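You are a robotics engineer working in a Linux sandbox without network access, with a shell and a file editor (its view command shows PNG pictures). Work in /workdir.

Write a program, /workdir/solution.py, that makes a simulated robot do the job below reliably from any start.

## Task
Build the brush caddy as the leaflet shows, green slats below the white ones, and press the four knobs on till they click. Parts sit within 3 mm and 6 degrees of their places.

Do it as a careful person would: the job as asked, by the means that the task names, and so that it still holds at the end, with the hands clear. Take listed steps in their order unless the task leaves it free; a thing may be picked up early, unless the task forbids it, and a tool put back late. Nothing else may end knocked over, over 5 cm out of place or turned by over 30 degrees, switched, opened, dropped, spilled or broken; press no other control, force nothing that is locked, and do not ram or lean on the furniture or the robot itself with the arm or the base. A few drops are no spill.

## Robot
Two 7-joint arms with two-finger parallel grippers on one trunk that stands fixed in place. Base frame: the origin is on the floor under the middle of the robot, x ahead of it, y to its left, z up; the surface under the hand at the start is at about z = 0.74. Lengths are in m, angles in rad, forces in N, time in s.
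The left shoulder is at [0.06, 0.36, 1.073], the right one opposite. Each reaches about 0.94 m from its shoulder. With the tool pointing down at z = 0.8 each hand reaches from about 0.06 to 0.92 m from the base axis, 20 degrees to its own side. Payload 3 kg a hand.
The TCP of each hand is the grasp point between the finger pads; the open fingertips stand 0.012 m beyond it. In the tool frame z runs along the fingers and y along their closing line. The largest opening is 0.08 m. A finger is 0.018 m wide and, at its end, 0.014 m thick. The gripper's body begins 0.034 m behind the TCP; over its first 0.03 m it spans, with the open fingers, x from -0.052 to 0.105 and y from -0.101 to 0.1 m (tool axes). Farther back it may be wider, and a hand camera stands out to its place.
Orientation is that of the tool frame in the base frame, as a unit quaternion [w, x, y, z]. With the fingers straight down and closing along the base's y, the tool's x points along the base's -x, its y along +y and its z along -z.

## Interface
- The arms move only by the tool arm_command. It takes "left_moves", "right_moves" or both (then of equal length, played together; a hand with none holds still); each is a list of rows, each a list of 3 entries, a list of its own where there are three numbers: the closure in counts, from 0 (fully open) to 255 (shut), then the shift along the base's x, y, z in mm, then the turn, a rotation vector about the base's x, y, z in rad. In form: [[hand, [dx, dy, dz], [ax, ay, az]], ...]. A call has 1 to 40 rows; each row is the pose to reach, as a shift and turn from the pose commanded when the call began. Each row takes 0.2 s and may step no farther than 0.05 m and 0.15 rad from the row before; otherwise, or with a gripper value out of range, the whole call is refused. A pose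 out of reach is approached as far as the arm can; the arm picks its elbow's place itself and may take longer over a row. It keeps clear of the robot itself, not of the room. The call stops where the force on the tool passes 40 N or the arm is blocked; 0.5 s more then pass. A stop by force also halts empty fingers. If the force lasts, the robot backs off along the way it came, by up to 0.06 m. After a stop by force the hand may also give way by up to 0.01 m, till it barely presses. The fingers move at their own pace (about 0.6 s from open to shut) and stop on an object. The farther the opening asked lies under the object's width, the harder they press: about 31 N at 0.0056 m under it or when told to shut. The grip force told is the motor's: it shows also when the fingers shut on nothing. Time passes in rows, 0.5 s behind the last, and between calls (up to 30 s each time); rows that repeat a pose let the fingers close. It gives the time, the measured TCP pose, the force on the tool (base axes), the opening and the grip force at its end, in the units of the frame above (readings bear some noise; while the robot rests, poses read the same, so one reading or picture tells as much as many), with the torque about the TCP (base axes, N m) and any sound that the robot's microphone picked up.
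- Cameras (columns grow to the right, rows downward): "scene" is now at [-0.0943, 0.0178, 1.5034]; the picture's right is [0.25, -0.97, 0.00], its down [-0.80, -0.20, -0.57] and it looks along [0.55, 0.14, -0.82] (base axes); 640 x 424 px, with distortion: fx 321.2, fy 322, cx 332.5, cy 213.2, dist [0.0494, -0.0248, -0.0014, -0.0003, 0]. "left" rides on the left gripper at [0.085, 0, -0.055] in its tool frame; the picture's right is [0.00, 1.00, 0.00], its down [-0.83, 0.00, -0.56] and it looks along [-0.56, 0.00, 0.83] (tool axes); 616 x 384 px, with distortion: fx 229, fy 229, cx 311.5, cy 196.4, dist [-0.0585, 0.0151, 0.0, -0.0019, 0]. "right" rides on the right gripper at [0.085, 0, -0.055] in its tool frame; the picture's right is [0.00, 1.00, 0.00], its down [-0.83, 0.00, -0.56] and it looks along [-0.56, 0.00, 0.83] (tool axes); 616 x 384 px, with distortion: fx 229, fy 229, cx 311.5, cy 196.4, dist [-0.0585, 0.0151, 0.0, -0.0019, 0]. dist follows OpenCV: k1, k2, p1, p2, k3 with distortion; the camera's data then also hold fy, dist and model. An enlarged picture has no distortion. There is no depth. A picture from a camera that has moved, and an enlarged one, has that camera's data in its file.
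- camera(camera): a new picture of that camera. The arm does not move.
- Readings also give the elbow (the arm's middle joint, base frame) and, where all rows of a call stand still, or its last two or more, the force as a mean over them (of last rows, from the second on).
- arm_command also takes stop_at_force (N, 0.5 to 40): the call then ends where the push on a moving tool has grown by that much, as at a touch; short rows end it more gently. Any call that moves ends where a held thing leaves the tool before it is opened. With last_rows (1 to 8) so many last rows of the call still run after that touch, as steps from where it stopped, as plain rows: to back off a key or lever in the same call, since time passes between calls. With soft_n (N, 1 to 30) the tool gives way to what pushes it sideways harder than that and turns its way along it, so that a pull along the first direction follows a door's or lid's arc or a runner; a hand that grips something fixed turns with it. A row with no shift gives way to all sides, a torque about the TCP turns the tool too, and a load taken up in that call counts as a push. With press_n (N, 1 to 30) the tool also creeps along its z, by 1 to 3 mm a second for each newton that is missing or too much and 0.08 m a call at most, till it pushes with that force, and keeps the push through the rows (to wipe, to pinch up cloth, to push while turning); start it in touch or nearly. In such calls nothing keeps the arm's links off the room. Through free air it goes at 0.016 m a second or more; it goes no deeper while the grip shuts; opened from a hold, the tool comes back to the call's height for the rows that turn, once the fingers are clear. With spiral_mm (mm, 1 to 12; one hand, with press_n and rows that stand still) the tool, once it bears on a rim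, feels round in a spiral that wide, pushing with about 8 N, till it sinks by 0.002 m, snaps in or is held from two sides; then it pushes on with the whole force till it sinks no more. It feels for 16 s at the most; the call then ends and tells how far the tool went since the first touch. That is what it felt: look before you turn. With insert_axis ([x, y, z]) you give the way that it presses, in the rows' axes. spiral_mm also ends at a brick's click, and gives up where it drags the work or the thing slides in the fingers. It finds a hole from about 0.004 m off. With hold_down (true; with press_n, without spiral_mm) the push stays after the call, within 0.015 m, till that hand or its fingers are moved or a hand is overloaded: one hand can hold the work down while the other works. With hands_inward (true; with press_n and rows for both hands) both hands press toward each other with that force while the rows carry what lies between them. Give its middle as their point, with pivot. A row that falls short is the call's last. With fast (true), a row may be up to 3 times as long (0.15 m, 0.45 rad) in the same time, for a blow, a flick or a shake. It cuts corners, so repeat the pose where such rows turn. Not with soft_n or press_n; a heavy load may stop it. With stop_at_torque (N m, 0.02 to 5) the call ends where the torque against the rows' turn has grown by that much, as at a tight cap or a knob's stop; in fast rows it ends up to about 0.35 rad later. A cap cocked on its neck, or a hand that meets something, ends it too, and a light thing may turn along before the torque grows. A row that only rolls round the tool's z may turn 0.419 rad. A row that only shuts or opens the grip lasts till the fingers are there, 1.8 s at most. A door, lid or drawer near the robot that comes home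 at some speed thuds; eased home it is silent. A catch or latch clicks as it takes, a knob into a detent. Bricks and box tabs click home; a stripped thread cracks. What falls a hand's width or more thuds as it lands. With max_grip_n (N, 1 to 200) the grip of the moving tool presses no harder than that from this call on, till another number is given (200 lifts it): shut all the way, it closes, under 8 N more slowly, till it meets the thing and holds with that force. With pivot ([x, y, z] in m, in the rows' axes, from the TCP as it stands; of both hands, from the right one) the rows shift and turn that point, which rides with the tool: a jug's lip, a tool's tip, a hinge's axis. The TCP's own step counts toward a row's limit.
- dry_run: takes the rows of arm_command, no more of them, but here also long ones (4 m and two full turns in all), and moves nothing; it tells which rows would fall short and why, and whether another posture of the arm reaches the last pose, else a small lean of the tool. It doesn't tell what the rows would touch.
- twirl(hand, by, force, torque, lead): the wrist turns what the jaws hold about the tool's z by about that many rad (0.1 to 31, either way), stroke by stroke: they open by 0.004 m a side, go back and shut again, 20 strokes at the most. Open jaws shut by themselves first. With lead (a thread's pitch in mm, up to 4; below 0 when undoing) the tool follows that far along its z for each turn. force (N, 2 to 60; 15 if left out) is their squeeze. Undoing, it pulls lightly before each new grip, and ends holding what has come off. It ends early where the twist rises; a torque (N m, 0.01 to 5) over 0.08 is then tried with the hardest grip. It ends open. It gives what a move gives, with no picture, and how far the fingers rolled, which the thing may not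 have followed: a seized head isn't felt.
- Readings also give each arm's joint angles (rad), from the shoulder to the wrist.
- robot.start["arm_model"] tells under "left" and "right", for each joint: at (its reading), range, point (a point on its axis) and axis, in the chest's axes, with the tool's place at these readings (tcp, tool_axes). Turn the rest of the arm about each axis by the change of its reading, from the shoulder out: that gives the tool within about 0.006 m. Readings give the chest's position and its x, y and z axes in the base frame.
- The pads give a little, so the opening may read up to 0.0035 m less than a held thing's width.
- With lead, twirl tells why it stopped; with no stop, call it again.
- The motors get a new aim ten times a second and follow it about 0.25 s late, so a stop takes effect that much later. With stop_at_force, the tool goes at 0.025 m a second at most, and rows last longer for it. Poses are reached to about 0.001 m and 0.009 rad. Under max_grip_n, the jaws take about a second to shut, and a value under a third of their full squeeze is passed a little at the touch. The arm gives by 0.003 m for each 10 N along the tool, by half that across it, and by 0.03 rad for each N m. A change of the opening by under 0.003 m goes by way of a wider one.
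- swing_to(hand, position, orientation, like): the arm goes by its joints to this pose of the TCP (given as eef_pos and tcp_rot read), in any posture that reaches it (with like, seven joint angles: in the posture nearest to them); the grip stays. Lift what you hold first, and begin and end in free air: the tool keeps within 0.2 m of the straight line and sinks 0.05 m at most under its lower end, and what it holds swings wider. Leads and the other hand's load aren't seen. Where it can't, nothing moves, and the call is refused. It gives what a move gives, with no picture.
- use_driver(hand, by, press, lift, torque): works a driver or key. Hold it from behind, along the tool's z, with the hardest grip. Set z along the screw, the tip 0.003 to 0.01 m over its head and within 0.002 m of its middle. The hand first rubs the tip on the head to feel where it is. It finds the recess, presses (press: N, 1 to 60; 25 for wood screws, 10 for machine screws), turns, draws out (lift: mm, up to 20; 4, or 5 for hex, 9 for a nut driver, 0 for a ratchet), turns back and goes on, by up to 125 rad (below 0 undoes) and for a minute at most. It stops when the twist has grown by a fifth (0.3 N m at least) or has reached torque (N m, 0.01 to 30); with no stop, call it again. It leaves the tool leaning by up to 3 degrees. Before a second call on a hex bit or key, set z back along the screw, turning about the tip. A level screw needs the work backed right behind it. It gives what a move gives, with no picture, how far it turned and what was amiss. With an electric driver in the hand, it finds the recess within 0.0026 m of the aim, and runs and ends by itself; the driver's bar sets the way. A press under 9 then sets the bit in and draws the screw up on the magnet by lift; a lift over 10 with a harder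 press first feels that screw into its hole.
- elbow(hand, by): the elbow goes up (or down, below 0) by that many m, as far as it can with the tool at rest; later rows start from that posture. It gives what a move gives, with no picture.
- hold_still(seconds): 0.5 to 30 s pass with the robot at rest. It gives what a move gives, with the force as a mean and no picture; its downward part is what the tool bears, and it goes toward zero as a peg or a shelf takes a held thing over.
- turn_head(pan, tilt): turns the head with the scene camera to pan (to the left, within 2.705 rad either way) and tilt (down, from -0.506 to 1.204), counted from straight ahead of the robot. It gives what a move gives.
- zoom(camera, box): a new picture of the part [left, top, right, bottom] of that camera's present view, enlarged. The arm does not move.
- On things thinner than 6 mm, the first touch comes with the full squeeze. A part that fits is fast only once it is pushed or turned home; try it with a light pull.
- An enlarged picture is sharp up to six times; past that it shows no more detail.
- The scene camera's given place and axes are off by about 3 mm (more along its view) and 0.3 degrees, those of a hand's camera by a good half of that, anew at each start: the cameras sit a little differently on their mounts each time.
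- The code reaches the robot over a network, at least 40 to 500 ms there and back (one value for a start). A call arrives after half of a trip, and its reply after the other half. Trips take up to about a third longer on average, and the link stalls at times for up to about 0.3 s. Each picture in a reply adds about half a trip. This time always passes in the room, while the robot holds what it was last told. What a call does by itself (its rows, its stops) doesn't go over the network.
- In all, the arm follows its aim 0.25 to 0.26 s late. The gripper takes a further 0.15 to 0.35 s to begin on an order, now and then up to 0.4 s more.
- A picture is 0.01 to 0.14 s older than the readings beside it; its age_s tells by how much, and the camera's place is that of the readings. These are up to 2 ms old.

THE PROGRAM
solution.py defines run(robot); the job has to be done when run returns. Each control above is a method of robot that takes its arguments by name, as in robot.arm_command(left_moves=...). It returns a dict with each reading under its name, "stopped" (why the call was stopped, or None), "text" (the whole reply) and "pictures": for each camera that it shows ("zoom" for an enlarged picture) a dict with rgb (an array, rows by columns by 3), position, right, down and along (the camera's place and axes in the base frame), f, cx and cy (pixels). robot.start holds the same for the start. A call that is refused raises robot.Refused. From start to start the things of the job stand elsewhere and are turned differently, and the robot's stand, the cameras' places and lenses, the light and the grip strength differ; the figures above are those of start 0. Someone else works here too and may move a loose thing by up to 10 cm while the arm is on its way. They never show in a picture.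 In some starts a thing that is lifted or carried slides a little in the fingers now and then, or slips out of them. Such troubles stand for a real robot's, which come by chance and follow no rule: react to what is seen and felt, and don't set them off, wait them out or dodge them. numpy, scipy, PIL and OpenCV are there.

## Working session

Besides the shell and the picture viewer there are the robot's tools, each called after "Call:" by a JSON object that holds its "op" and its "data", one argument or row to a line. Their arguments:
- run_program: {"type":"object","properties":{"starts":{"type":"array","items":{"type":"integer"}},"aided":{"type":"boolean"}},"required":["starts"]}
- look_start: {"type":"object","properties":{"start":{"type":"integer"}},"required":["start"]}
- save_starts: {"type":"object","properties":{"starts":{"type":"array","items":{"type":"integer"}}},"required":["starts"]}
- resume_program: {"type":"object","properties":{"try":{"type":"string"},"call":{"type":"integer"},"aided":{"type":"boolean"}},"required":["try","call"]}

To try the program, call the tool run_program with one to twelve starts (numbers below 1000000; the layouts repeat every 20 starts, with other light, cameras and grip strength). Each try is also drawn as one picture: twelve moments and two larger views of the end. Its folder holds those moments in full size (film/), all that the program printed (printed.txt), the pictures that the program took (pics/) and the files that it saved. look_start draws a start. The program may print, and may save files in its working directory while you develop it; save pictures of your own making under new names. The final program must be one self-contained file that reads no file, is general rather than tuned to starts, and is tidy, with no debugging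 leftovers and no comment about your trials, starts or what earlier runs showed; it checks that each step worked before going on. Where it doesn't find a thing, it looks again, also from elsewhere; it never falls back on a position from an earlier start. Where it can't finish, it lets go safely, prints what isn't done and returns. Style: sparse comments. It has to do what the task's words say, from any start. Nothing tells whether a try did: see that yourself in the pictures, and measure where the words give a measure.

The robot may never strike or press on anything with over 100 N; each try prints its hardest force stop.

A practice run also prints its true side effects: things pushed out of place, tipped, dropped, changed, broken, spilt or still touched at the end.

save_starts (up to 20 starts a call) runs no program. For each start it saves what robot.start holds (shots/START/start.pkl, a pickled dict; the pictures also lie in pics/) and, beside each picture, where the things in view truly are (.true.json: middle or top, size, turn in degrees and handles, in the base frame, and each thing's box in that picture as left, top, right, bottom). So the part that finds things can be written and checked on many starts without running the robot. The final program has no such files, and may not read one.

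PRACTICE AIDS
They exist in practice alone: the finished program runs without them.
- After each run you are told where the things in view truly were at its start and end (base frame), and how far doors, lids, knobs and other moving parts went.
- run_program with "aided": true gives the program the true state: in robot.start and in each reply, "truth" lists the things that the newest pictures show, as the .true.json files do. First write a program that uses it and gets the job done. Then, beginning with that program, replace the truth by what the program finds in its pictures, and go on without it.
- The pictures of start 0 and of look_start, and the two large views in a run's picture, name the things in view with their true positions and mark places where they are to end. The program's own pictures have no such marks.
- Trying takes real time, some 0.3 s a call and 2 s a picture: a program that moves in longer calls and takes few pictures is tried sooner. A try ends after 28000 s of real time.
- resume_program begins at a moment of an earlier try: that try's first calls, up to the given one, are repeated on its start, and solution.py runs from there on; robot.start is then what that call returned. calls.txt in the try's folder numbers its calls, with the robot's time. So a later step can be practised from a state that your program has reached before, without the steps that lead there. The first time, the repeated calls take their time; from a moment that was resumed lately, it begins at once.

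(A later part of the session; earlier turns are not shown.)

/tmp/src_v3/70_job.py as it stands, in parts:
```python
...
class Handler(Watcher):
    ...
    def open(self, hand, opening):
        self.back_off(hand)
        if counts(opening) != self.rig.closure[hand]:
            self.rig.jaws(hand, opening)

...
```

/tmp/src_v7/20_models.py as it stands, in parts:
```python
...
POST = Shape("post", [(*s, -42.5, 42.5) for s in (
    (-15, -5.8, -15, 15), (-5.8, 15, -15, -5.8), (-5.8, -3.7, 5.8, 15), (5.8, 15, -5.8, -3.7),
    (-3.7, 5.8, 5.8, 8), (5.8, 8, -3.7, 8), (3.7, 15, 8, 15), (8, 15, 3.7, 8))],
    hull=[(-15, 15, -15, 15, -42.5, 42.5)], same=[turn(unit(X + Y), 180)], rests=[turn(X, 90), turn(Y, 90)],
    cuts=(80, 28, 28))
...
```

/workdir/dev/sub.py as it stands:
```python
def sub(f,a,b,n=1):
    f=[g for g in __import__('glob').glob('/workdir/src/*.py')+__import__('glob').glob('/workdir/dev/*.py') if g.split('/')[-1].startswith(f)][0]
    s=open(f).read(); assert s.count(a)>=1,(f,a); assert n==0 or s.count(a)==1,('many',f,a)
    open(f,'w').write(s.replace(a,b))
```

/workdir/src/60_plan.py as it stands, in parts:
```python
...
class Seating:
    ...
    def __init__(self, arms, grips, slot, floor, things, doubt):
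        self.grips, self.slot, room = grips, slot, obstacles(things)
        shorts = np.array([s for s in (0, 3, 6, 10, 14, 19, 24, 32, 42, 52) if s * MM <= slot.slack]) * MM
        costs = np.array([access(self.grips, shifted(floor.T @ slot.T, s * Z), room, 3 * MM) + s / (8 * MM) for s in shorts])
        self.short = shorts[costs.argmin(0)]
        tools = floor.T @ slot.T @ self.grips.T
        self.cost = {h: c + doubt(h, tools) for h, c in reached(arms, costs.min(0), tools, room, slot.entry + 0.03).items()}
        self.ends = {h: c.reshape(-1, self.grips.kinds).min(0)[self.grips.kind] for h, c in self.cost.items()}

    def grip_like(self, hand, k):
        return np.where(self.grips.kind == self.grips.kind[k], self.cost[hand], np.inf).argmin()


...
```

```bash
cd /workdir; sed -n 460,616p src/70_job.py; cat dev/sim.py
```

```text
        column = shifted(thing.T @ grip, np.outer((0, 0.02), Z))
        return far < 3 * MM and angle < 6 * DEG and clearance(column, opening, obstacles(self.things, [thing])).min() > 0.8 * MM

    def pick(self, hand, thing, grip, width):
        if not self.hover(hand, thing, grip, width + 2 * SPARE):
            return
        if not self.ease(hand, thing.T @ grip, pace=2.5 * MM) and apart(self.rig.pose(hand), thing.T @ grip)[0] > 3 * MM:
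            raise Trouble(f"something is in the way at the {thing}")
        planned = thing.T
        self.spot(hand, thing, 0.005)
        if apart(planned, thing.T)[1] > 10 * DEG:
            return self.back_off(hand, 0.045)
        if apart(self.rig.pose(hand), thing.T @ grip)[0] > 1.2 * MM:
            self.ease(hand, thing.T @ grip)
        inside = thing in self.strays()
        self.close_on(hand, thing, grip, width)
        if inside:
            self.extract(hand)
        self.back_off(hand, 0.03)

    def extract(self, hand):
        """Lifts a part out of the caddy; if that comes along, the part is wedged and is twisted free."""
        start, thing = self.rig.pose(hand), self.held[hand][0]
        length = thing.T[:3, 0]
        tilt, steeper = np.arcsin(min(abs(length[2]), 1)) / DEG, np.copysign(1, length[2] * np.cross(start[:3, 1], length)[2])
        for twist in (0, 10 if tilt > 12 else -tilt, -10 if tilt > 12 else -5):
            raised = shifted(start @ turn(Y, steeper * twist), 0.018 * Z)
            self.carry(self.rig.follow(hand, line(start, raised, 2 * MM), soft_n=30, stop_at_force=10))
            if self.rig.weigh(hand) < 1.4 + 1.2 * (thing.shape is HANDLE):
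                return
            self.carry(self.rig.follow(hand, line(self.rig.pose(hand), start, 2 * MM), soft_n=30, stop_at_force=15))
        self.let_go(hand)
        raise Trouble(f"the {thing} is wedged in the caddy")

    def drag(self, thing, part, legs):
        """Slides a part over the table with the fingertips on top of it."""
        for hand, touch, goal in legs:
            grip = inv(part) @ touch
            if not self.hover(hand, thing, grip, PRESSING):
                return
            for _ in range(7):
                rest = line(thing.T @ inv(part), goal, 5 * MM, 0.04)
                far, angle = apart(thing.T @ inv(part), goal)
                if far < 2.5 * MM and angle < 2 * DEG:
                    break
                if not self.ease(hand, shifted(thing.T @ grip, 4 * MM * Z)):
                    raise Trouble(f"something is in the way at the {thing}")
                slope = np.ptp(np.sort(thing.hull().corners()[0, :, 2])[4:])
                if self.ease(hand, shifted(thing.T @ grip, -(4 * MM + slope) * Z), pace=1.5 * MM, guard=3):
                    raise Trouble(f"the {thing} is not under the fingers")
                start, path = thing.T, rest[:12] @ part @ inv(thing.T) @ self.rig.pose(hand)
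                stopped = self.rig.follow(hand, path, press_n=3.5, insert_axis=[0, 0, -1])
                note("  stroke", len(path), stopped, self.rig.force(hand), delta(path[-1], self.rig.pose(hand)))
                self.ease(hand, shifted(self.rig.pose(hand), 0.012 * Z), guard=12)
                trail = line(start, rest[:12][-1] @ part, 4 * MM, 0.05)[::-1]
                views = [self.picture(hand, around([Thing(thing.shape, None, T) for T in trail], 0.01))]
                best_fit(views, thing, self.things, np.eye(3), np.array([0.01, 0.01, 0, 0, 0, 0.3]),
                         [(T, (6, *WIDE), 0.005 * k) for k, T in enumerate(trail)])
                fit = settle_on(views, thing, self.things, TIGHT, 0.002)
                note("  dragged", fit, delta(trail[0], thing.T))
                if stopped or fit < 0.35:
                    raise Trouble(f"the {thing} did not slide as it should")
            self.back_off(hand, 0.03)

    def tow(self, hand, part, k, shift):
        """Moves the caddy over the table by a grip on one of its parts."""
        grip, opening = GRIPS[part.shape].T[k], GRIPS[part.shape].width[k] + 2 * SPARE
        self.park(OTHER[hand])
        self.open_to(hand, opening)
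        self.travel(hand, self.clear_of(hand, part.T @ grip, 0.03))
        self.track_caddy(self.picture(hand))
        if not self.ease(hand, part.T @ grip, pace=2.5 * MM):
            raise Trouble("something is in the way at the caddy")
        self.rig.jaws(hand, 0)
        start = self.rig.pose(hand)
        self.ease(hand, shift @ start, pace=2.5 * MM, guard=12)
        self.move_caddy(shifted(self.floor.T, (self.rig.pose(hand) - start)[:3, 3] * [1, 1, 0]))
        self.rig.jaws(hand, opening)
        self.back_off(hand, 0.03)
        self.track_caddy(self.picture(hand))

    def set_down(self, hand, coming=()):
        """Puts the held part on a roomy place of the table."""
        thing, G = self.held[hand]
        shape, room = thing.shape, obstacles([*self.things, *coming], [thing])
        rests = [turn(Z, yaw) @ rest for rest in rests_from(shape, G) for yaw in range(0, 360, 30)]
        low, high = self.outline.min(0), self.outline.max(0)
        spots = np.stack(np.meshgrid(np.arange(low[0], high[0], 0.025), np.arange(low[1], high[1], 0.025), TABLE), -1).reshape(-1, 3)
        places = shifted(np.array(rests)[:, None], spots[inward(self.outline, spots) > 0]).reshape(-1, 4, 4)
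        places = places[inward(self.outline, apply(places, shape.tips)).min(1) > 0]
        cost = (tight(shape.hull.at(places).gap(room), 0.012, 0.03) + 3 * self.hazard(places[:, :3, 3])
                + np.linalg.norm(places[:, :2, 3] - thing.T[:2, 3], axis=1) * 8)
        order, opening = np.argsort(cost)[:3000], self.rig.width(hand) + 0.01
        places, cost = places[order], cost[order]
        tools = places @ inv(G)
        tools = shifted(tools, np.maximum(TABLE + MM - fingers(opening).at(tools).lowest(), 0)[:, None] * Z)
        cost += tight(clearance(tools, opening, room), 4 * MM, 10 * MM)
        order = np.argsort(cost)[:600]
        cost = cost[order] + strain(self.arms[hand], tools[order], room)
        self.back_off(hand)
        for k in order[np.argsort(cost)[:min(10, (cost < NEVER / 2).sum())]]:
            above = self.clear_of(hand, tools[k], 0.03)
            if self.route(hand, above):
                note("SET DOWN", thing, places[k][:3, 3])
                self.travel(hand, above)
                self.ease(hand, shifted(tools[k], 4 * MM * Z))
                self.ease(hand, shifted(tools[k], -3 * MM * Z), pace=1.5 * MM, guard=3)
                thing.T = places[k]
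                self.let_go(hand)
                return self.examine(thing) if shape is KNOB else self.spot(hand, thing)
        here = self.rig.pose(hand)
        self.ease(hand, shifted(here, (TABLE - self.body(hand).at(here).lowest()) * Z), pace=2 * MM, guard=3)
        self.let_go(hand)
        self.lose(thing)
        raise Trouble(f"there was no good place to put the {thing} down")

    def hand_over(self, giver, grip, width):
        taker = OTHER[giver]
        thing, G = self.held[giver]
        cost, T = meeting(self.arms, thing.shape, {giver: inv(G)[None], taker: grip[None]}, self.unheld(), self.hazard)
        note("  meeting", cost, T[0, :3, 3])
        if cost[0] > NEVER / 2:
            raise Trouble(f"the hands cannot pass the {thing}")
        self.park(taker)
        self.travel(giver, T[0] @ inv(G))
        self.open_to(taker, width + 2 * SPARE)
        self.travel(taker, self.clear_of(taker, thing.T @ grip, 0.06, -(thing.T @ grip)[:3, 2]))
        for back in (0.03, 0):
            self.regauge([self.picture(h, around([thing], 0.01)) for h in HANDS], giver)
            goal = thing.T @ grip
            if gripper(width + 2 * SPARE).at(goal).gap(gripper(self.rig.width(giver) + 2 * SPARE).at(self.rig.pose(giver))) < 1 * MM:
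                return self.back_off(taker, 0.01, -goal[:3, 2])
            if not self.ease(taker, goal @ frame([0, 0, -back]), goal[:3, 2]):
                self.back_off(taker, 0.01, -goal[:3, 2])
                raise Trouble(f"the hands touched while passing the {thing}")
        try:
            self.close_on(taker, thing, grip, width)
        except Trouble:
            self.back_off(taker, 0.01, -goal[:3, 2])
            raise
        self.let_go(giver, -self.rig.pose(giver)[:3, 2])
        self.park(giver)

    def take_aim(self, hand, helped):
        """Measures the caddy and checks the held part, if need be also from the side with the other hand's camera."""
        thing, other, own = self.held[hand][0], OTHER[hand], self.picture(hand)
        self.track_caddy(own)
        if helped or self.gauge([own], hand)[1] > CLEARLY:
            across = bearing(self.rig.pose(hand)[:3, 1]) + 90 * (thing.shape is KNOB)
            points = np.concatenate([apply(thing.T, thing.shape.faces[::5, 0]), around([self.floor], 0.005)[:8]])
            side = self.glance(other, points, 0.27, [across, across + 180], 25, self.caddy() + [thing])
            if side:
                self.register(side)
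            self.regauge([own, side] if side else [own], hand, thorough=bool(side))

    def wiggle(self, hand, slot, size):
        """Circles under light pressure, so that the part finds its way past a rim."""
# kinematic dry run of the executive: python3 dev/sim.py S..  (S = 40..59); no pictures, no contacts
import sys,glob,pickle,time,traceback
exec(open('/workdir/dev/tl.py').read()); exec(compile(open('/workdir/src/70_job.py').read(),'70_job','exec'))
LOG=[]
def note(*a): LOG.append(f"{BOT.t:7.1f} "+' '.join(f'{x:.2f}' if isinstance(x,float) else str(x) for x in a))
class Bot:
    class Refused(Exception): pass
    def __init__(s,start):
        s.start=start; s.t=0; s.r=dict(start); s.want=dict(left=0.012,right=0.012); s.arms=None
    def put(s,h,T,q=None):
        if q is None: q=s.arms[h].solve(T[None])[0][0]
        x,y,z,w=Rotation.from_matrix(T[:3,:3]).as_quat(); s.r.update({h+'_eef_pos':T[:3,3].copy(),h+'_tcp_rot':[w,x,y,z],h+'_joint angles':q})
    def reply(s,dt,stopped=None,**k): s.t+=dt+0.3; return dict(s.r,stopped=stopped,clock=s.t,heard=k.get('heard',''))
    def hold_still(s,seconds): return s.reply(seconds+0.5)
    def swing_to(s,hand,position,orientation,like):
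        dq=np.abs(np.array(like)-s.r[hand+'_joint angles']).max()
        s.put(hand,frame(position,Rotation.from_quat(orientation[1:]+orientation[:1]).as_matrix()),np.array(like)); return s.reply(0.6+1.6*dq)
    def arm_command(s,**k):
        h=next(x for x in HANDS if x+'_moves' in k); rows=k[h+'_moves']; c,d,a=rows[-1]; T=qpose(s.r,h); stopped=None; heard=''
        assert len(rows)<=40
        d=np.array(d)*MM; caller=[f.name for f in traceback.extract_stack()]
        if k.get('stop_at_force')==3 and 'insert' not in caller: d[2]+=3.5*MM; stopped='touch'
        if 'insert' in caller:
            if k.get('stop_at_force') in (8,22): d*=0; heard='snap'
        s.put(h,frame(T[:3,3]+d,rot(np.array(a))@T[:3,:3]))
        if s.arms[h].solve(qpose(s.r,h)[None])[1][0]<0: note('OUT OF REACH',caller[-5:])
        s.r[h+'_grip_width']=s.want[h] if c==255 else 0.08*(1-c/255)
        return s.reply(0.2*len(rows)+0.5,stopped,heard=heard)
class V: pass
Rig.picture=lambda self,hand,points=None:(self.settle(),setattr(BOT,'t',BOT.t+0.5),V())[2]
def best_fit(views,thing,things,axes,loose,tries): thing.T=tries[0][0]; return 0.9
def settle_on(views,thing,things,*a):
    if rng.random()<0.5 and not rack_of(thing,things) and thing.shape is not HANDLE: thing.T=shifted(thing.T,np.r_[rng.normal(0,0.3*MM,2),0])
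    return 0.9
refine=calibrate=orient=find_grooves=lambda *a:None
agreement=lambda *a:0.9
Boxes_hide=Boxes.hide
support=lambda *a:(0.9,0.9)
class Scan:
    def __init__(s,v): pass
nearest=lambda v,P:[]
Watcher.register=lambda s,v:None
_close=Handler.close_on
def close_on(self,hand,thing,grip,width): BOT.want[hand]=width-0.5*MM; _close(self,hand,thing,grip,width)
Handler.close_on=close_on
_route=Mover.route
def route(self,hand,goal,*more):
    t=time.time(); r=_route(self,hand,goal,*more); ROUTES.append((time.time()-t,len(r) if r else 0))
    if not r:
        note('  noroute',hand,goal[:3,3],[f.name for f in traceback.extract_stack()][-4:-1]); global FAIL
        FAIL=(self.rig.read.copy(),[(t.shape.name,t.colour,t.T) for t in self.things],{h:(self.things.index(t),G) for h,(t,G) in self.held.items()},hand,goal)
        pickle.dump(FAIL,open(f'/tmp/fail{S}.pkl','wb'))
    return r
Mover.route=route
if __name__=='__main__':
  for arg in sys.argv[1:]:
    S=int(arg)%20+40; rng=np.random.default_rng(int(arg)); LOG.clear(); ROUTES=[]; BOT=Bot(rec(S)['start']); t0=time.time()
    def identify(views,wanted,known):
        if known: return []
        th=load(S)
        if int(arg)>=60:
            for t in th:
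                if t.shape is not RACK and not rack_of(t,th) and t.shape not in (HANDLE,HOLDER): t.T=shifted(t.T,np.r_[rng.normal(0,1*MM,2),0])
        return th
    job=Job(BOT); BOT.arms=job.arms
    try: job.build(); end='DONE'
    except Trouble as e: end='GAVE UP '+str(e)
    except Exception: end=traceback.format_exc()
    open(f'/tmp/sim{arg}.txt','w').write('\n'.join(LOG)); R=np.array(ROUTES); n=lambda w:sum(w in l for l in LOG)
    print(arg,end,f"t={BOT.t:.0f} cpu={time.time()-t0:.0f} routes {len(R)} max {R[:,0].max():.1f}s legs {R[:,1].mean():.1f} none {n('noroute')} trouble {n('TROUBLE')} meet {n('meeting')} drag {n('DRAG')} down {n('SET DOWN')} oor {n('OUT OF')}",flush=True)
```

```bash
cd /workdir; grep -E "PLAN (post|top rail).*\['[lr][0-9]+', " runs/0{2[0-7],1[5-9]}_start*/log.txt | cut -c1-160
```

```text
runs/020_start108/log.txt:  365.2 c197 p51 PLAN post [ 0.35 -0.26  0.76] 11.93 ['l44', 'r77']
runs/020_start108/log.txt:  381.5 c203 p52 PLAN post [ 0.36 -0.26  0.76] 12.00 ['l108', 'r17']
runs/020_start109/log.txt:  419.1 c234 p60 PLAN post [ 0.34 -0.24  0.76] 11.59 ['l84', 'r17']
runs/021_start118/log.txt:  246.2 c131 p32 PLAN post [ 0.89 -0.27  0.78] 11.46 ['r5', 'l72']
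runs/021_start118/log.txt:  253.1 c135 p33 PLAN post [ 0.89 -0.27  0.78] 11.46 ['r0', 'l77']
runs/022_start121/log.txt:  369.3 c211 p52 PLAN post [ 0.67 -0.08  0.76] 13.46 ['r27', 'l78']
runs/022_start121/log.txt:  381.4 c217 p53 PLAN post [ 0.67 -0.07  0.76] 14.13 ['r31', 'l77']
runs/022_start122/log.txt:  401.6 c236 p60 PLAN post [0.42 0.06 0.76] 10.24 ['l84', 'r7']
runs/027_start138/log.txt:  261.9 c135 p34 PLAN post [ 0.89 -0.27  0.78] 11.46 ['r5', 'l72']
runs/027_start138/log.txt:  269.0 c139 p35 PLAN post [ 0.89 -0.27  0.78] 11.46 ['r0', 'l67']
runs/017_start84/log.txt:  283.3 c137 p37 PLAN post [ 0.26 -0.33  0.78] 15.46 ['r36', 'l63']
runs/017_start98/log.txt:  266.7 c120 p33 PLAN post [ 0.89 -0.27  0.78] 11.77 ['r0', 'l71']
```

```bash
cd /workdir; export OMP_NUM_THREADS=1; cat > /tmp/p.py <<'EOF'
exec(open('/workdir/dev/sub.py').read())
sub('60','''        self.ends = {h: c.reshape(-1, self.grips.kinds).min(0)[self.grips.kind] for h, c in self.cost.items()}

    def grip_like(self, hand, k):
        return np.where(self.grips.kind == self.grips.kind[k], self.cost[hand], np.inf).argmin()
''','''        up = slot.shape.same[:, 2, 2]
        self.upending = 25 * (np.outer(up, up) < 0) * (slot.shape is POST)
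        self.ends = {h: (c.reshape(-1, grips.kinds) + self.upending[..., None]).min(1).ravel() for h, c in self.cost.items()}

    def grip_like(self, hand, k):
        """The best grip for seating that differs from grip k only by a symmetry of the part."""
        side, kind = divmod(k, self.grips.kinds)
        return (self.cost[hand][kind::self.grips.kinds] + self.upending[side]).argmin() * self.grips.kinds + kind
''')
EOF
python3 /tmp/p.py; (python3 dev/sim.py 58 78 > /tmp/a.txt &  python3 dev/sim.py 44 84 > /tmp/b.txt; wait); cat /tmp/a.txt /tmp/b.txt; for s in 58 78 44 84; do grep -E 'PLAN post| ON|SET DOWN|DRAG|SHIFT|meeting' /tmp/sim$s.txt | head -14; echo; done
```

```text
58 DONE t=1222 cpu=71 routes 110 max 0.2s legs 1.6 none 0 trouble 0 meet 8 drag 0 down 0 oor 0
78 DONE t=1221 cpu=72 routes 110 max 0.2s legs 1.6 none 0 trouble 0 meet 8 drag 0 down 0 oor 0
44 DONE t=1215 cpu=65 routes 108 max 0.3s legs 1.6 none 0 trouble 0 meet 8 drag 1 down 0 oor 0
84 DONE t=1130 cpu=62 routes 99 max 0.3s legs 1.6 none 0 trouble 0 meet 6 drag 0 down 0 oor 0
   82.4 PLAN post [ 0.52 -0.07  0.78] 0.44 ['l12']
   96.7  ON (np.float64(0.4), ['l0'], array([-92., -58.,  54.]))
  124.3 PLAN post [ 0.65 -0.29  0.78] 0.44 ['r2']
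  144.1  ON (np.float64(0.4), ['r0'], array([-92.,  58.,  54.]))
  175.1 PLAN post [ 0.49 -0.44  0.78] 1.33 ['r11']
  194.9  ON (np.float64(0.5), ['r0'], array([92., 58., 54.]))
  229.1 PLAN post [ 0.89 -0.27  0.78] 36.46 ['r5', 'l72']
  245.1  ON (np.float64(35.0), ['r0', 'l74'], array([ 92., -58.,  54.]))
  245.1   meeting [0.03] [0.42 0.   0.9 ]
  274.3  ON (np.float64(11.6), ['l0', 'r16'], array([ 92., -58.,  54.]))
  274.3   meeting [0.03] [ 0.42 -0.    0.9 ]
  302.6  ON (np.float64(0.3), ['r0'], array([ 92., -58.,  54.]))
  365.0  ON (np.float64(0.2), ['l0'], array([  0., -58.,  33.]))
  409.8  ON (np.float64(0.2), ['l0'], array([ 0., 58., 33.]))

   82.4 PLAN post [ 0.52 -0.07  0.78] 0.44 ['l12']
   96.6  ON (np.float64(0.4), ['l0'], array([-92., -58.,  54.]))
  124.3 PLAN post [ 0.65 -0.29  0.78] 0.44 ['r2']
  144.1  ON (np.float64(0.4), ['r0'], array([-92.,  58.,  54.]))
  175.1 PLAN post [ 0.49 -0.44  0.78] 1.32 ['r11']
  194.9  ON (np.float64(0.5), ['r0'], array([92., 58., 54.]))
  229.1 PLAN post [ 0.89 -0.26  0.78] 36.46 ['r5', 'l72']
  245.0  ON (np.float64(35.0), ['r0', 'l74'], array([ 92., -58.,  54.]))
  245.0   meeting [0.03] [0.42 0.   0.9 ]
  274.2  ON (np.float64(11.5), ['l0', 'r17'], array([ 92., -58.,  54.]))
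  274.2   meeting [0.] [ 0.42 -0.    0.9 ]
  302.5  ON (np.float64(1.2), ['r0'], array([ 92., -58.,  54.]))
  364.2  ON (np.float64(0.2), ['l0'], array([  0., -58.,  33.]))
  409.0  ON (np.float64(0.2), ['l0'], array([ 0., 58., 33.]))

   79.6 PLAN post [ 0.65 -0.37  0.78] 0.44 ['r2']
   98.4  ON (np.float64(0.4), ['r0'], array([ 92., -58.,  54.]))
  129.1 PLAN post [ 0.53 -0.23  0.78] 1.23 ['r6']
  145.1  ON (np.float64(0.4), ['r0'], array([-92., -58.,  54.]))
  172.8 PLAN post [ 0.42 -0.46  0.78] 1.26 ['r3']
  189.0  ON (np.float64(0.4), ['r0'], array([-92.,  58.,  54.]))
  219.5 PLAN post [ 0.26 -0.33  0.78] 38.46 ['r36', 'l63']
  236.8  ON (np.float64(33.5), ['r0', 'l65'], array([92., 58., 54.]))
  236.8   meeting [0.71] [0.35 0.09 0.9 ]
  265.3  ON (np.float64(10.7), ['l0', 'r14'], array([92., 58., 54.]))
  265.3   meeting [1.37] [ 0.42 -0.2   1.  ]
  293.2  ON (np.float64(0.4), ['r0'], array([92., 58., 54.]))
  351.5  ON (np.float64(0.2), ['r0'], array([  0., -58.,  33.]))
  401.8  ON (np.float64(1.9), ['r0'], array([ 0., 58., 33.]))

   79.6 PLAN post [ 0.64 -0.37  0.78] 0.44 ['r2']
   98.5  ON (np.float64(0.4), ['r0'], array([ 92., -58.,  54.]))
  129.1 PLAN post [ 0.53 -0.23  0.78] 1.23 ['r6']
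  145.1  ON (np.float64(0.4), ['r0'], array([-92., -58.,  54.]))
  172.9 PLAN post [ 0.42 -0.46  0.78] 2.08 ['r18']
  190.7  ON (np.float64(0.6), ['r0'], array([92., 58., 54.]))
  224.7 PLAN post [ 0.26 -0.33  0.78] 9.22 ['r30']
  241.5  ON (np.float64(0.2), ['r0'], array([-92.,  58.,  54.]))
  295.8  ON (np.float64(0.2), ['r0'], array([  0., -58.,  33.]))
  346.1  ON (np.float64(1.9), ['r0'], array([ 0., 58., 33.]))
  394.0  ON (np.float64(9.5), ['r0', 'l147'], array([-92.,   0.,  33.]))
  394.0   meeting [0.67] [0.27 0.   0.9 ]
  420.5  ON (np.float64(2.0), ['l0'], array([-92.,   0.,  33.]))
  470.6  ON (np.float64(12.5), ['r0', 'l146'], array([92.,  0., 33.]))
```

```bash
cd /workdir; cat dev/build.py; cat dev/tl.py; cat dev/sim2.py; tail -5 src/30_view.py | cat -A | cut -c1-80; head -5 src/40_find.py | cat -A | cut -c1-80
```

```text
import sys,glob,re
src=''.join(open(f).read() for f in sorted(glob.glob('/workdir/src/*.py')))
if sys.argv[1:]==['final']:
    src=''.join(l for l in src.splitlines(True) if not l.lstrip().startswith(('note(','DEBUG')))
else:
    src+='\n\n'+open('/workdir/dev/hooks.py').read()+''.join('\n\n'+open(f).read() for f in sys.argv[1:])
open('/workdir/solution.py','w').write(src); compile(src,'solution.py','exec'); print(len(src.splitlines()),'lines')
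import glob,pickle,sys,time
for f in sorted(glob.glob('/workdir/src/[1-6]*.py')): exec(compile(open(f).read(),f,'exec'))
np.set_printoptions(precision=2,suppress=True,linewidth=200)
def qpose(rd,h):
    q=rd[h+'_tcp_rot']; return frame(rd[h+'_eef_pos'],Rotation.from_quat(q[1:]+q[:1]).as_matrix())
def loadviews(D):
    mounts={c:np.eye(4) for c in ('left','right','scene')}; out=[]
    for v in D['views']:
        h=v['hand']; rd=v['read']; o=OTHER[h]
        scr=Boxes.join([Boxes.join([WRIST,fingers(rd[h+'_grip_width']).grown(1.5*MM)]).at(qpose(rd,h)) , gripper(rd[o+'_grip_width']).at(qpose(rd,o))])
        V=View(v['pic'],h,mounts,scr); V.tag=v['tag']; out.append(V)
    return out,mounts
def truththings(tr):
    out=[]
    for t in tr:
        n=t['name']; c=np.array(t['centre']); R=turn(Z,t['yaw'])
        sh={'caddy floor':FLOOR,'grooved post':POST,'long slat':LONG,'short slat':SHORT,'handle board':HANDLE,'top rail':RAIL}[n]
        if sh is RAIL: R=R@turn(Z,90)
        if t['tilt']>45: R=R@turn(X,90)
        T=shifted(R,c-R[:3,:3]@sh.middle)
        out.append(Thing(sh,'wood' if sh in(FLOOR,POST,HANDLE) else 'green',T))
    return out
def draw(view,things,which=None,scale=1,crop=None):
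    im=cv2.resize(np.clip(view.image,0,255).astype(np.uint8),None,fx=scale,fy=scale,interpolation=cv2.INTER_CUBIC)
    for t in (which or things):
        P,D,out,ol=view.edges(t,hulls(things,[t]))
        for (u,v),o in zip(view.project(P)[0],ol):
            cv2.circle(im,(int(((u+.5)*scale-.5)*16),int(((v+.5)*scale-.5)*16)),12,(255,0,0) if o else (0,200,255),-1,cv2.LINE_AA,4)
    return im
def save(name,ims,cols=2):
    h=max(i.shape[0] for i in ims); w=max(i.shape[1] for i in ims)
    W=np.zeros((h*((len(ims)+cols-1)//cols),w*cols,3),np.uint8)
    for k,i in enumerate(ims): W[k//cols*h:k//cols*h+i.shape[0],k%cols*w:k%cols*w+i.shape[1]]=i
    cv2.imwrite('/workdir/pics/'+name+'.png',W[:,:,::-1])
def classim(v):
    c=v.colours; return (np.clip(c['green'][...,None]*[0,255,0]+c['wood'][...,None]*[255,120,0]+c['white'][...,None]*[255,255,255],0,255)).astype(np.uint8)
def dims(pairs,ncoef=None):
    # least-squares offset of each model face (folded by sign) from edge misses. pairs: (view, thing, things)
    rows=[];keys={}
    for v,t,th in pairs:
        m=v.match(t,hulls(th,[t]),1.0*MM)
        if not m: continue
        L=apply(inv(t.T),m['P']); g=m['pull']@t.T[:3,:3]; E=t.shape.edges
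        idx=np.linalg.norm(L[:,None]-E[None,:,0],axis=2).argmin(1)
        for i,j in enumerate(idx):
            if m['clear'][i]<.15 or not m['outline'][i]: continue
            r={}
            for n in E[j,2:]:
                k=int(abs(n).argmax()); c=E[j,0,k]*1000
                fold=t.shape is POST or (k==2 and t.shape in (FLOOR,HANDLE,RACK,HOLDER,LEAFLET))
                key=('xyz'[k],round(c if fold else abs(c),1)); r[keys.setdefault(key,len(keys))]=g[i,k]*(1 if fold else np.sign(c))
            rows.append((r,m['miss'][i]*1000))
    A=np.zeros((len(rows),len(keys)));b=np.array([r[1] for r in rows])
    for i,(r,_) in enumerate(rows):
        for k,x in r.items(): A[i,k]=x
    w=np.ones(len(b))
    for it in range(10):
        x=np.linalg.solve(A.T*w@A+.5*np.eye(len(keys)),A.T@(w*b)); w=1/(1+((b-A@x)/.25)**2)
    return ' '.join(f'{k[0]}{k[1]}:{x[i]:+.2f}({(A[:,i]**2).sum():.0f})' for k,i in sorted(keys.items()))
def rec(s): return pickle.load(open([f for f in sorted(glob.glob(f'/workdir/runs/0*_start{s}/data.pkl')) if '011_' not in f][-1],'rb'))
SH={s.name:s for s in (FLOOR,POST,LONG,SHORT,HANDLE,RAIL,KNOB,RACK,HOLDER,LEAFLET)}
def load(s): return [Thing(SH[n],c,T) for n,c,T in pickle.load(open(f'/workdir/pics/things{s}.pkl','rb'))]
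def armsof(s):
    class R: start=rec(s)['start']
    return Rig(R).arms
def topmap(things,label,S=330):
    im=np.full((int(.85*S),int(1.3*S),3),60,np.uint8)
    px=lambda P:np.column_stack([(0.65-P[:,1])*S,(1.0-P[:,0])*S]).astype(np.int32)
    col=dict(green=(60,200,90),white=(240,240,240),wood=(200,140,70),card=(120,120,200))
    for t in sorted(things,key=lambda t:t.shape not in (LEAFLET,RACK,HOLDER,FLOOR)):
        for b in t.hull().corners():
            c=col[t.colour]
            if t.shape in(RACK,HOLDER): c=(110,60,40)
            cv2.fillConvexPoly(im,cv2.convexHull(px(b)),c)
    cv2.putText(im,label,(4,16),0,.55,(255,255,0),1); im[:,-1]=0; im[-1]=0
    return im
def shots(run):
    out={}
    with open(glob.glob(f'/workdir/runs/{run}*/shots.pkl')[0],'rb') as f:
        while 1:
            try: d=pickle.load(f); out[d['n']]=d
            except EOFError: return out
def restore(d):
    h=d['hand']; o=OTHER[h]; rd=d['read']; p=dict(d['pic']); p['rgb']=cv2.imdecode(p['rgb'],1)
    v=View(p,h,d['mounts'],None); tool=v.told@inv(CAMERA)
    v.screen=Boxes.join([Boxes.join([WRIST,fingers(rd[h+'_grip_width']).grown(1.5*MM)]).at(tool),gripper(rd[o+'_grip_width']).at(qpose(rd,o)@d['bias'][o])])
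    things=[Thing(SH[n],c,T) for n,c,T in d['things']]; v.tool=tool
    for hh,(i,G) in d['held'].items(): things[i].T=(tool if hh==h else qpose(rd,hh)@d['bias'][hh])@G
    return v,things
def delta(A, B):
    D = inv(A) @ B
    return f"d{(D[:3, 3] / MM).round(1)} r{(rotvec(D[:3, :3]) / DEG).round(1)}"
def draw(view,things,which=None,scale=1):
    im=cv2.resize(np.clip(view.image,0,255).astype(np.uint8),None,fx=scale,fy=scale,interpolation=cv2.INTER_CUBIC)
    for t in (things if which is None else which):
        P,D,out,ol=view.edges(t,Boxes.join([x.shape.body.at(x.T) if x.shape is not LEAFLET else x.hull() for x in things if x is not t]))
        for (u,v),o in zip(view.project(P)[0],ol):
            cv2.circle(im,(int(((u+.5)*scale-.5)*16),int(((v+.5)*scale-.5)*16)),14,(255,0,0) if o else (0,200,255),-1,cv2.LINE_AA,4)
    return im
def replies(run):
    out=[]
    for blk in open(glob.glob(f'/workdir/runs/{run}*/replies.txt')[0]).read().split('\n#'):
        L=blk.split('\n'); d={'head':L[0]}
        for l in L[1:]:
            if ': ' in l:
                k,v=l.split(': ',1)
                try: d[k]=eval(v)
                except Exception: d[k]=v
        out.append(d)
    return out
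# dry run with parts dropped or moved at random: python3 dev/sim2.py N..
import sys; ARGS=sys.argv[1:]
exec(open('/workdir/dev/sim.py').read().split("if __name__")[0])
def land(job,thing,P,far,tumble):
    room=obstacles(job.things,[thing])
    for _ in range(400):
        sh=thing.shape
        if not tumble: R=turn(Z,rng.normal(0,15))@frame(R=thing.T[:3,:3]); z=thing.T[2,3]
        elif sh is KNOB:
            tilt=rng.choice([0,27,90,115,141,180]); R=turn(Z,rng.uniform(0,360))@turn(Y,tilt); z=TABLE-apply(R,KNOB.rings)[:,2].min()
        else:
            R=turn(Z,rng.uniform(0,360))@sh.rests[{POST:rng.integers(0,3),RAIL:0}.get(sh,1)][0]; z=TABLE+R[2,3]; R=frame(R=R[:3,:3])
        a=rng.uniform(0,7); d=far*rng.random()**.7
        T=shifted(R,[P[0]+d*np.cos(a),P[1]+d*np.sin(a),z]); T=shifted(T,-(R[:3,:3]@sh.middle)*[1,1,0])
        if sh.hull.at(T).gap(room)>0 and inward(job.outline,T[:3,3])>-0.03: return T
        far+=0.0005
def search(self,views,doubtful):
    for t in self.lost:
        if t not in self.things: t.T=t.true; self.things.append(t); note('  found',t,t.centre(),t.T[2,:3])
Watcher.search=search
def orient(views,knob,things):
    a=knob.T[:3,2]; tilt=np.degrees(np.arccos(np.clip(a[2],-1,1))); tilt=min([0,90,115,141,180],key=lambda t:abs(t-tilt)) if abs(tilt-27)>1 else 27
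    R=turn(Z,bearing(a))@turn(Y,tilt); knob.T=shifted(R,[*knob.T[:2,3],TABLE-apply(R,KNOB.rings)[:,2].min()])
_swing=Rig.swing; _spot=Watcher.spot
def swing(self,hand,T,posture,*a):
    if hand in job.held and not hasattr(job.held[hand][0],'seen'):
        t=job.held[hand][0]; t.seen=1
        if rng.random()<(0.5 if t.shape is KNOB else 0.2):
            t.true=land(job,t,t.centre()+rng.random()**2*(T-self.pose(hand))[:3,3],0.06,True); note('INJECT',t); return 'the held thing left the tool'
    return _swing(self,hand,T,posture,*a)
Rig.swing=swing
def spot(self,hand,thing,*a):
    if not a and not hasattr(thing,'moved') and not rack_of(thing,self.things) and thing.shape is not HANDLE:
        thing.moved=1
        if rng.random()<0.1:
            thing.true=land(self,thing,thing.centre(),0.1,False); note('INJECT move',thing); self.lose(thing); raise Trouble('moved')
    return _spot(self,hand,thing,*a)
Watcher.spot=spot
for arg in ARGS:
    S=int(arg)%20+40; rng=np.random.default_rng(int(arg)); LOG.clear(); ROUTES=[]; BOT=Bot(rec(S)['start']); t0=time.time()
    def identify(views,wanted,known): return [] if known else load(S)
    job=Job(BOT); BOT.arms=job.arms
    try: job.build(); end='DONE'
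    except Trouble as e: end='GAVE UP '+str(e)
    except Exception: end=traceback.format_exc()
    open(f'/tmp/sim{arg}.txt','w').write('\n'.join(LOG)); n=lambda w:sum(w in l for l in LOG)
    pickle.dump([(t.shape.name,t.colour,t.T) for t in job.things],open(f'/tmp/end{arg}.pkl','wb'))
    print(arg,end,f"t={BOT.t:.0f} cpu={time.time()-t0:.0f} inject {n('INJECT')} trouble {n('TROUBLE')} meet {n('meeting')} drag {n('DRAG')} down {n('SET DOWN')} shove {n('SHOVE')} oor {n('OUT OF')}",flush=True)
        total += step$
        floor.T = floor.T @ nudge(step[:6])$
        for name, d in zip(names, step[6:].reshape(-1, 6)):$
            mounts[name] = mounts[name] @ nudge(d)$
$
$
$
# ---------------------------------------------------------------- finding thing
$
CELL = 2 * MM$
```

```bash
cd /workdir; cat src/10_geo.py | head -60; cat src/65_drag.py
```

```text
"""Builds the brush caddy: posts, green slats, white slats, handle board, rails, knobs."""
import collections
import contextlib
import functools
import itertools

import cv2
import numpy as np
from scipy import ndimage
from scipy.linalg import eigh
from scipy.sparse.csgraph import dijkstra
from scipy.spatial.transform import Rotation

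MM = 1e-3
DEG = np.pi / 180
TABLE = 0.74
HANDS = ("left", "right")
OTHER = {"left": "right", "right": "left"}
SIDE = {"left": 1, "right": -1}
X, Y, Z = np.eye(3)
DOWN = np.diag([-1.0, 1.0, -1.0])
CORNERS = np.array(list(itertools.product((-1, 1), repeat=3)), float)


# ---------------------------------------------------------------- geometry

def rot(vector):
    return Rotation.from_rotvec(np.reshape(vector, (-1, 3))).as_matrix().reshape(np.shape(vector) + (3,))


def rotvec(R):
    return Rotation.from_matrix(R).as_rotvec()


def frame(p=(0, 0, 0), R=np.eye(3)):
    p, R = np.asarray(p, float), np.asarray(R, float)
    T = np.zeros(np.broadcast_shapes(p.shape[:-1], R.shape[:-2]) + (4, 4))
    T[..., :3, :3], T[..., :3, 3], T[..., 3, 3] = R, p, 1
    return T


def turn(axis, degrees):
    return frame(R=rot(axis * degrees * DEG))


def nudge(d):
    """Frame for a small shift and turn (x, y, z, rx, ry, rz)."""
    d = np.asarray(d, float)
    return frame(d[..., :3], rot(d[..., 3:]))


def shifted(T, d):
    return frame(d) @ T


inv = np.linalg.inv


def apply(T, P):
    return P @ np.swapaxes(T[..., :3, :3], -1, -2) + T[..., None, :3, 3]


# ---------------------------------------------------------------- sliding a part out of a tight spot

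PRESSING = 0.02


def outline_of(P):
    return cv2.convexHull(P[:, :2].astype(np.float32))[:, 0].astype(float)


def inward(outline, P):
    """How far points lie within a convex outline, seen from above."""
    edge, to = unit(np.roll(outline, -1, 0) - outline), P[..., None, :2] - outline
    return (edge[:, 0] * to[..., 1] - edge[:, 1] * to[..., 0]).min(-1)


def level_frame(thing):
    """A level frame on top of a thing, with x along its length."""
    length = thing.T[:3, 2 if thing.shape is POST and abs(thing.T[2, 2]) < 0.7 else 0]
    top = thing.hull().corners()[0, :, 2].max()
    return frame([*thing.centre()[:2], top], rot(Z * np.arctan2(length[1], length[0])))


def touches(shape):
    """Ways to set the fingertips on a part: tool frames in its level frame, with their costs."""
    reach = 0.55 * shape.radius
    ways = [(turn(Z, yaw), x, lean, cost) for x in (0, -reach, reach)
            for yaw, cost in ((90, 0), (270, 0), (45, 4), (135, 4), (225, 4), (315, 4), (0, 5), (180, 5))
            for lean in (0, -15, 15, -27, 27, -35, 35, -43, 43, -53, 53)]
    tools = [shifted(way(basis, 0, tips(lean) - 2, lean, 0, 0)[0], x * X) for basis, x, lean, _ in ways]
    return np.array(tools), np.array([cost + 2 * abs(x) / reach + (lean / 25) ** 2 for _, x, lean, cost in ways])


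def strokes(racked):
    steps = np.arange(1, 25)[:, None]
    if racked:
        return nudge(np.array([steps * [s * 2 * MM, 0, 0, 0, 0, 0] for s in (-1, 1)]))
    ways = [(np.cos(a) * 0.01, np.sin(a) * 0.01, 0, 0, 0, spin * DEG) for a in np.arange(16) * np.pi / 8 for spin in (0, -4, 4)]
    return nudge(np.array([steps * w for w in ways + [(0, 0, 0, 0, 0, s * 4 * DEG) for s in (-1, 1)]]))


class Slide:
    """Searches for a few straight strokes, with the fingertips on top of a part, after which it can be taken."""

    def __init__(self, arms, doubt, thing, things, outline, coming=()):
        self.arms, self.doubt, self.thing, self.outline = arms, doubt, thing, outline
        self.start, flat = level_frame(thing), laid_down(thing)
        self.part = inv(self.start) @ thing.T
        self.rack = rack_of(thing, things)
        self.room = obstacles(things, [thing])
        self.later = obstacles([*things, *coming], [thing])
        self.walls = obstacles(things, [thing, self.rack])
        floor = next(t for t in things if t.shape is FLOOR)
        deck, pegs = outline_of(floor.hull().corners()[0]), Boxes(floor.hull().frames[1:], FLOOR.hull.half[1:])
        if inward(deck, thing.centre()) > 0 and thing.hull().lowest() > TABLE + 9 * MM:
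            self.outline, self.walls = deck, Boxes.join([obstacles(things, [thing, floor]), pegs])
        self.least = min(4 * MM, thing.hull().gap(self.walls) - 0.5 * MM)
        self.touches, self.effort = touches(thing.shape)
        self.strokes = strokes(self.rack)
        grips = GRIPS[thing.shape]
        usable = np.flatnonzero(access(grips, flat, Boxes.spans(), SPARE) < NEVER / 2)
        if self.rack:
            usable = usable[np.abs(grips.T[usable, 0, 3]) > 0.6 * thing.shape.radius]
        else:
            usable = usable[np.linspace(0, len(usable) - 1, 40).astype(int)]
        self.final = inv(self.start) @ (thing.T if self.rack or self.outline is deck else flat)
        self.grips, self.opening = self.final @ grips.T[usable], np.median(grips.width[usable]) + 2 * SPARE

    def handy(self, L):
        """Up to a dozen ways (hand, touch, cost) to bear on the part there."""
        tools = L @ self.touches
        column = shifted(tools, np.array([0, 0.03, 0.08])[:, None, None] * Z)
        cost = self.effort + tight(clearance(column, PRESSING, self.room).min(0), 2 * MM, 8 * MM)
        costs = {h: c + 2 * self.doubt(h, tools) for h, c in reached(self.arms, cost, tools, self.room, 0.1).items()}
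        best = np.minimum(*costs.values())
        order = [k for k in np.argsort(best) if best[k] < NEVER / 2]
        return [(min(HANDS, key=lambda h: costs[h][k]), k, best[k]) for k in order[:6] + order[6::len(order) // 6 + 1]]

    def onward(self, cost, L, legs):
        """Where one more stroke can bring the part."""
        ways, path = self.handy(L), L @ self.strokes
        if not ways:
            return
        free = self.thing.shape.hull.at(path @ self.part).gap(self.walls, 0.005) > self.least
        free &= inward(self.outline, path[..., :3, 3]) > min(0.01, inward(self.outline, L[:3, 3]))
        if self.rack:
            free &= np.abs(apply(inv(self.rack.T), path[..., :3, 3])[..., 1]) < 0.0235
        free = np.logical_and.accumulate(free, 1)
        roomy = np.zeros(free.shape + (len(ways),), bool)
        roomy[free] = clearance(path[free][:, None] @ self.touches[[k for _, k, _ in ways]], PRESSING, self.room) > 2 * MM
        effort = np.where(np.logical_and.accumulate(roomy, 1), [c for _, _, c in ways], NEVER)
        for i, j in np.argwhere(effort.min(2) < NEVER):
            hand, k, more = ways[effort[i, j].argmin()]
            far, angle = apart(L, path[i, j])
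            last = j + 1 == free.shape[1] or effort[i, j + 1].min() >= NEVER
            total = cost + 4 + more / 2 + far / 0.025 + angle * 3
            yield total, path[i, j], legs + [(hand, self.touches[k], path[i, j])], last or j % 6 == 5

    def takeable(self, nodes):
        """Those of the places where some grip has room, the best first."""
        places = np.array([L for _, L, _, _ in nodes])
        tools = shifted(places[:, None] @ self.grips, np.array([0, 0.04])[:, None, None, None] * Z)
        gaps = clearance(tools, self.opening, self.later).min(0)
        cost = [n[0] for n in nodes] + tight(gaps.max(1), 2 * MM, 10 * MM) * 2 + 6 * ramp((gaps > 6 * MM).sum(1), 6, 0)
        return [(cost[k], *nodes[k][1:3]) for k in np.argsort(cost) if cost[k] < NEVER / 2]

    def search(self, works):
        """The cost and the strokes (hand, touch, level frame reached) to a pose that works, or None."""
        def cell(L, size):
            return tuple(np.r_[L[:2, 3] / size, L[:2, 0] * 0.05 / size].round())

        fringe, tried, spread = [(0, self.start, [])], set(), set()
        for _ in range(1 if self.rack else 3):
            nodes = sorted((n for node in fringe for n in self.onward(*node)), key=lambda n: n[0])
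            fresh = [n for n in nodes if (key := cell(n[1], 0.002 if self.rack else 0.012)) not in tried and not tried.add(key)]
            for k in range(0, len(fresh), 400):
                for cost, L, legs in self.takeable(fresh[k:k + 400])[:24:3]:
                    reach = [strain(self.arms[hand], shifted(goal @ touch, np.outer((0, 0.1), Z)), self.room)
                             for hand, touch, goal in legs]
                    if np.max(reach) < NEVER / 2 and works(L @ self.final):
                        return cost, legs
            fringe = [n[:3] for n in nodes if n[3] and (key := cell(n[1], 0.03)) not in spread and not spread.add(key)][:50]
        return None
```

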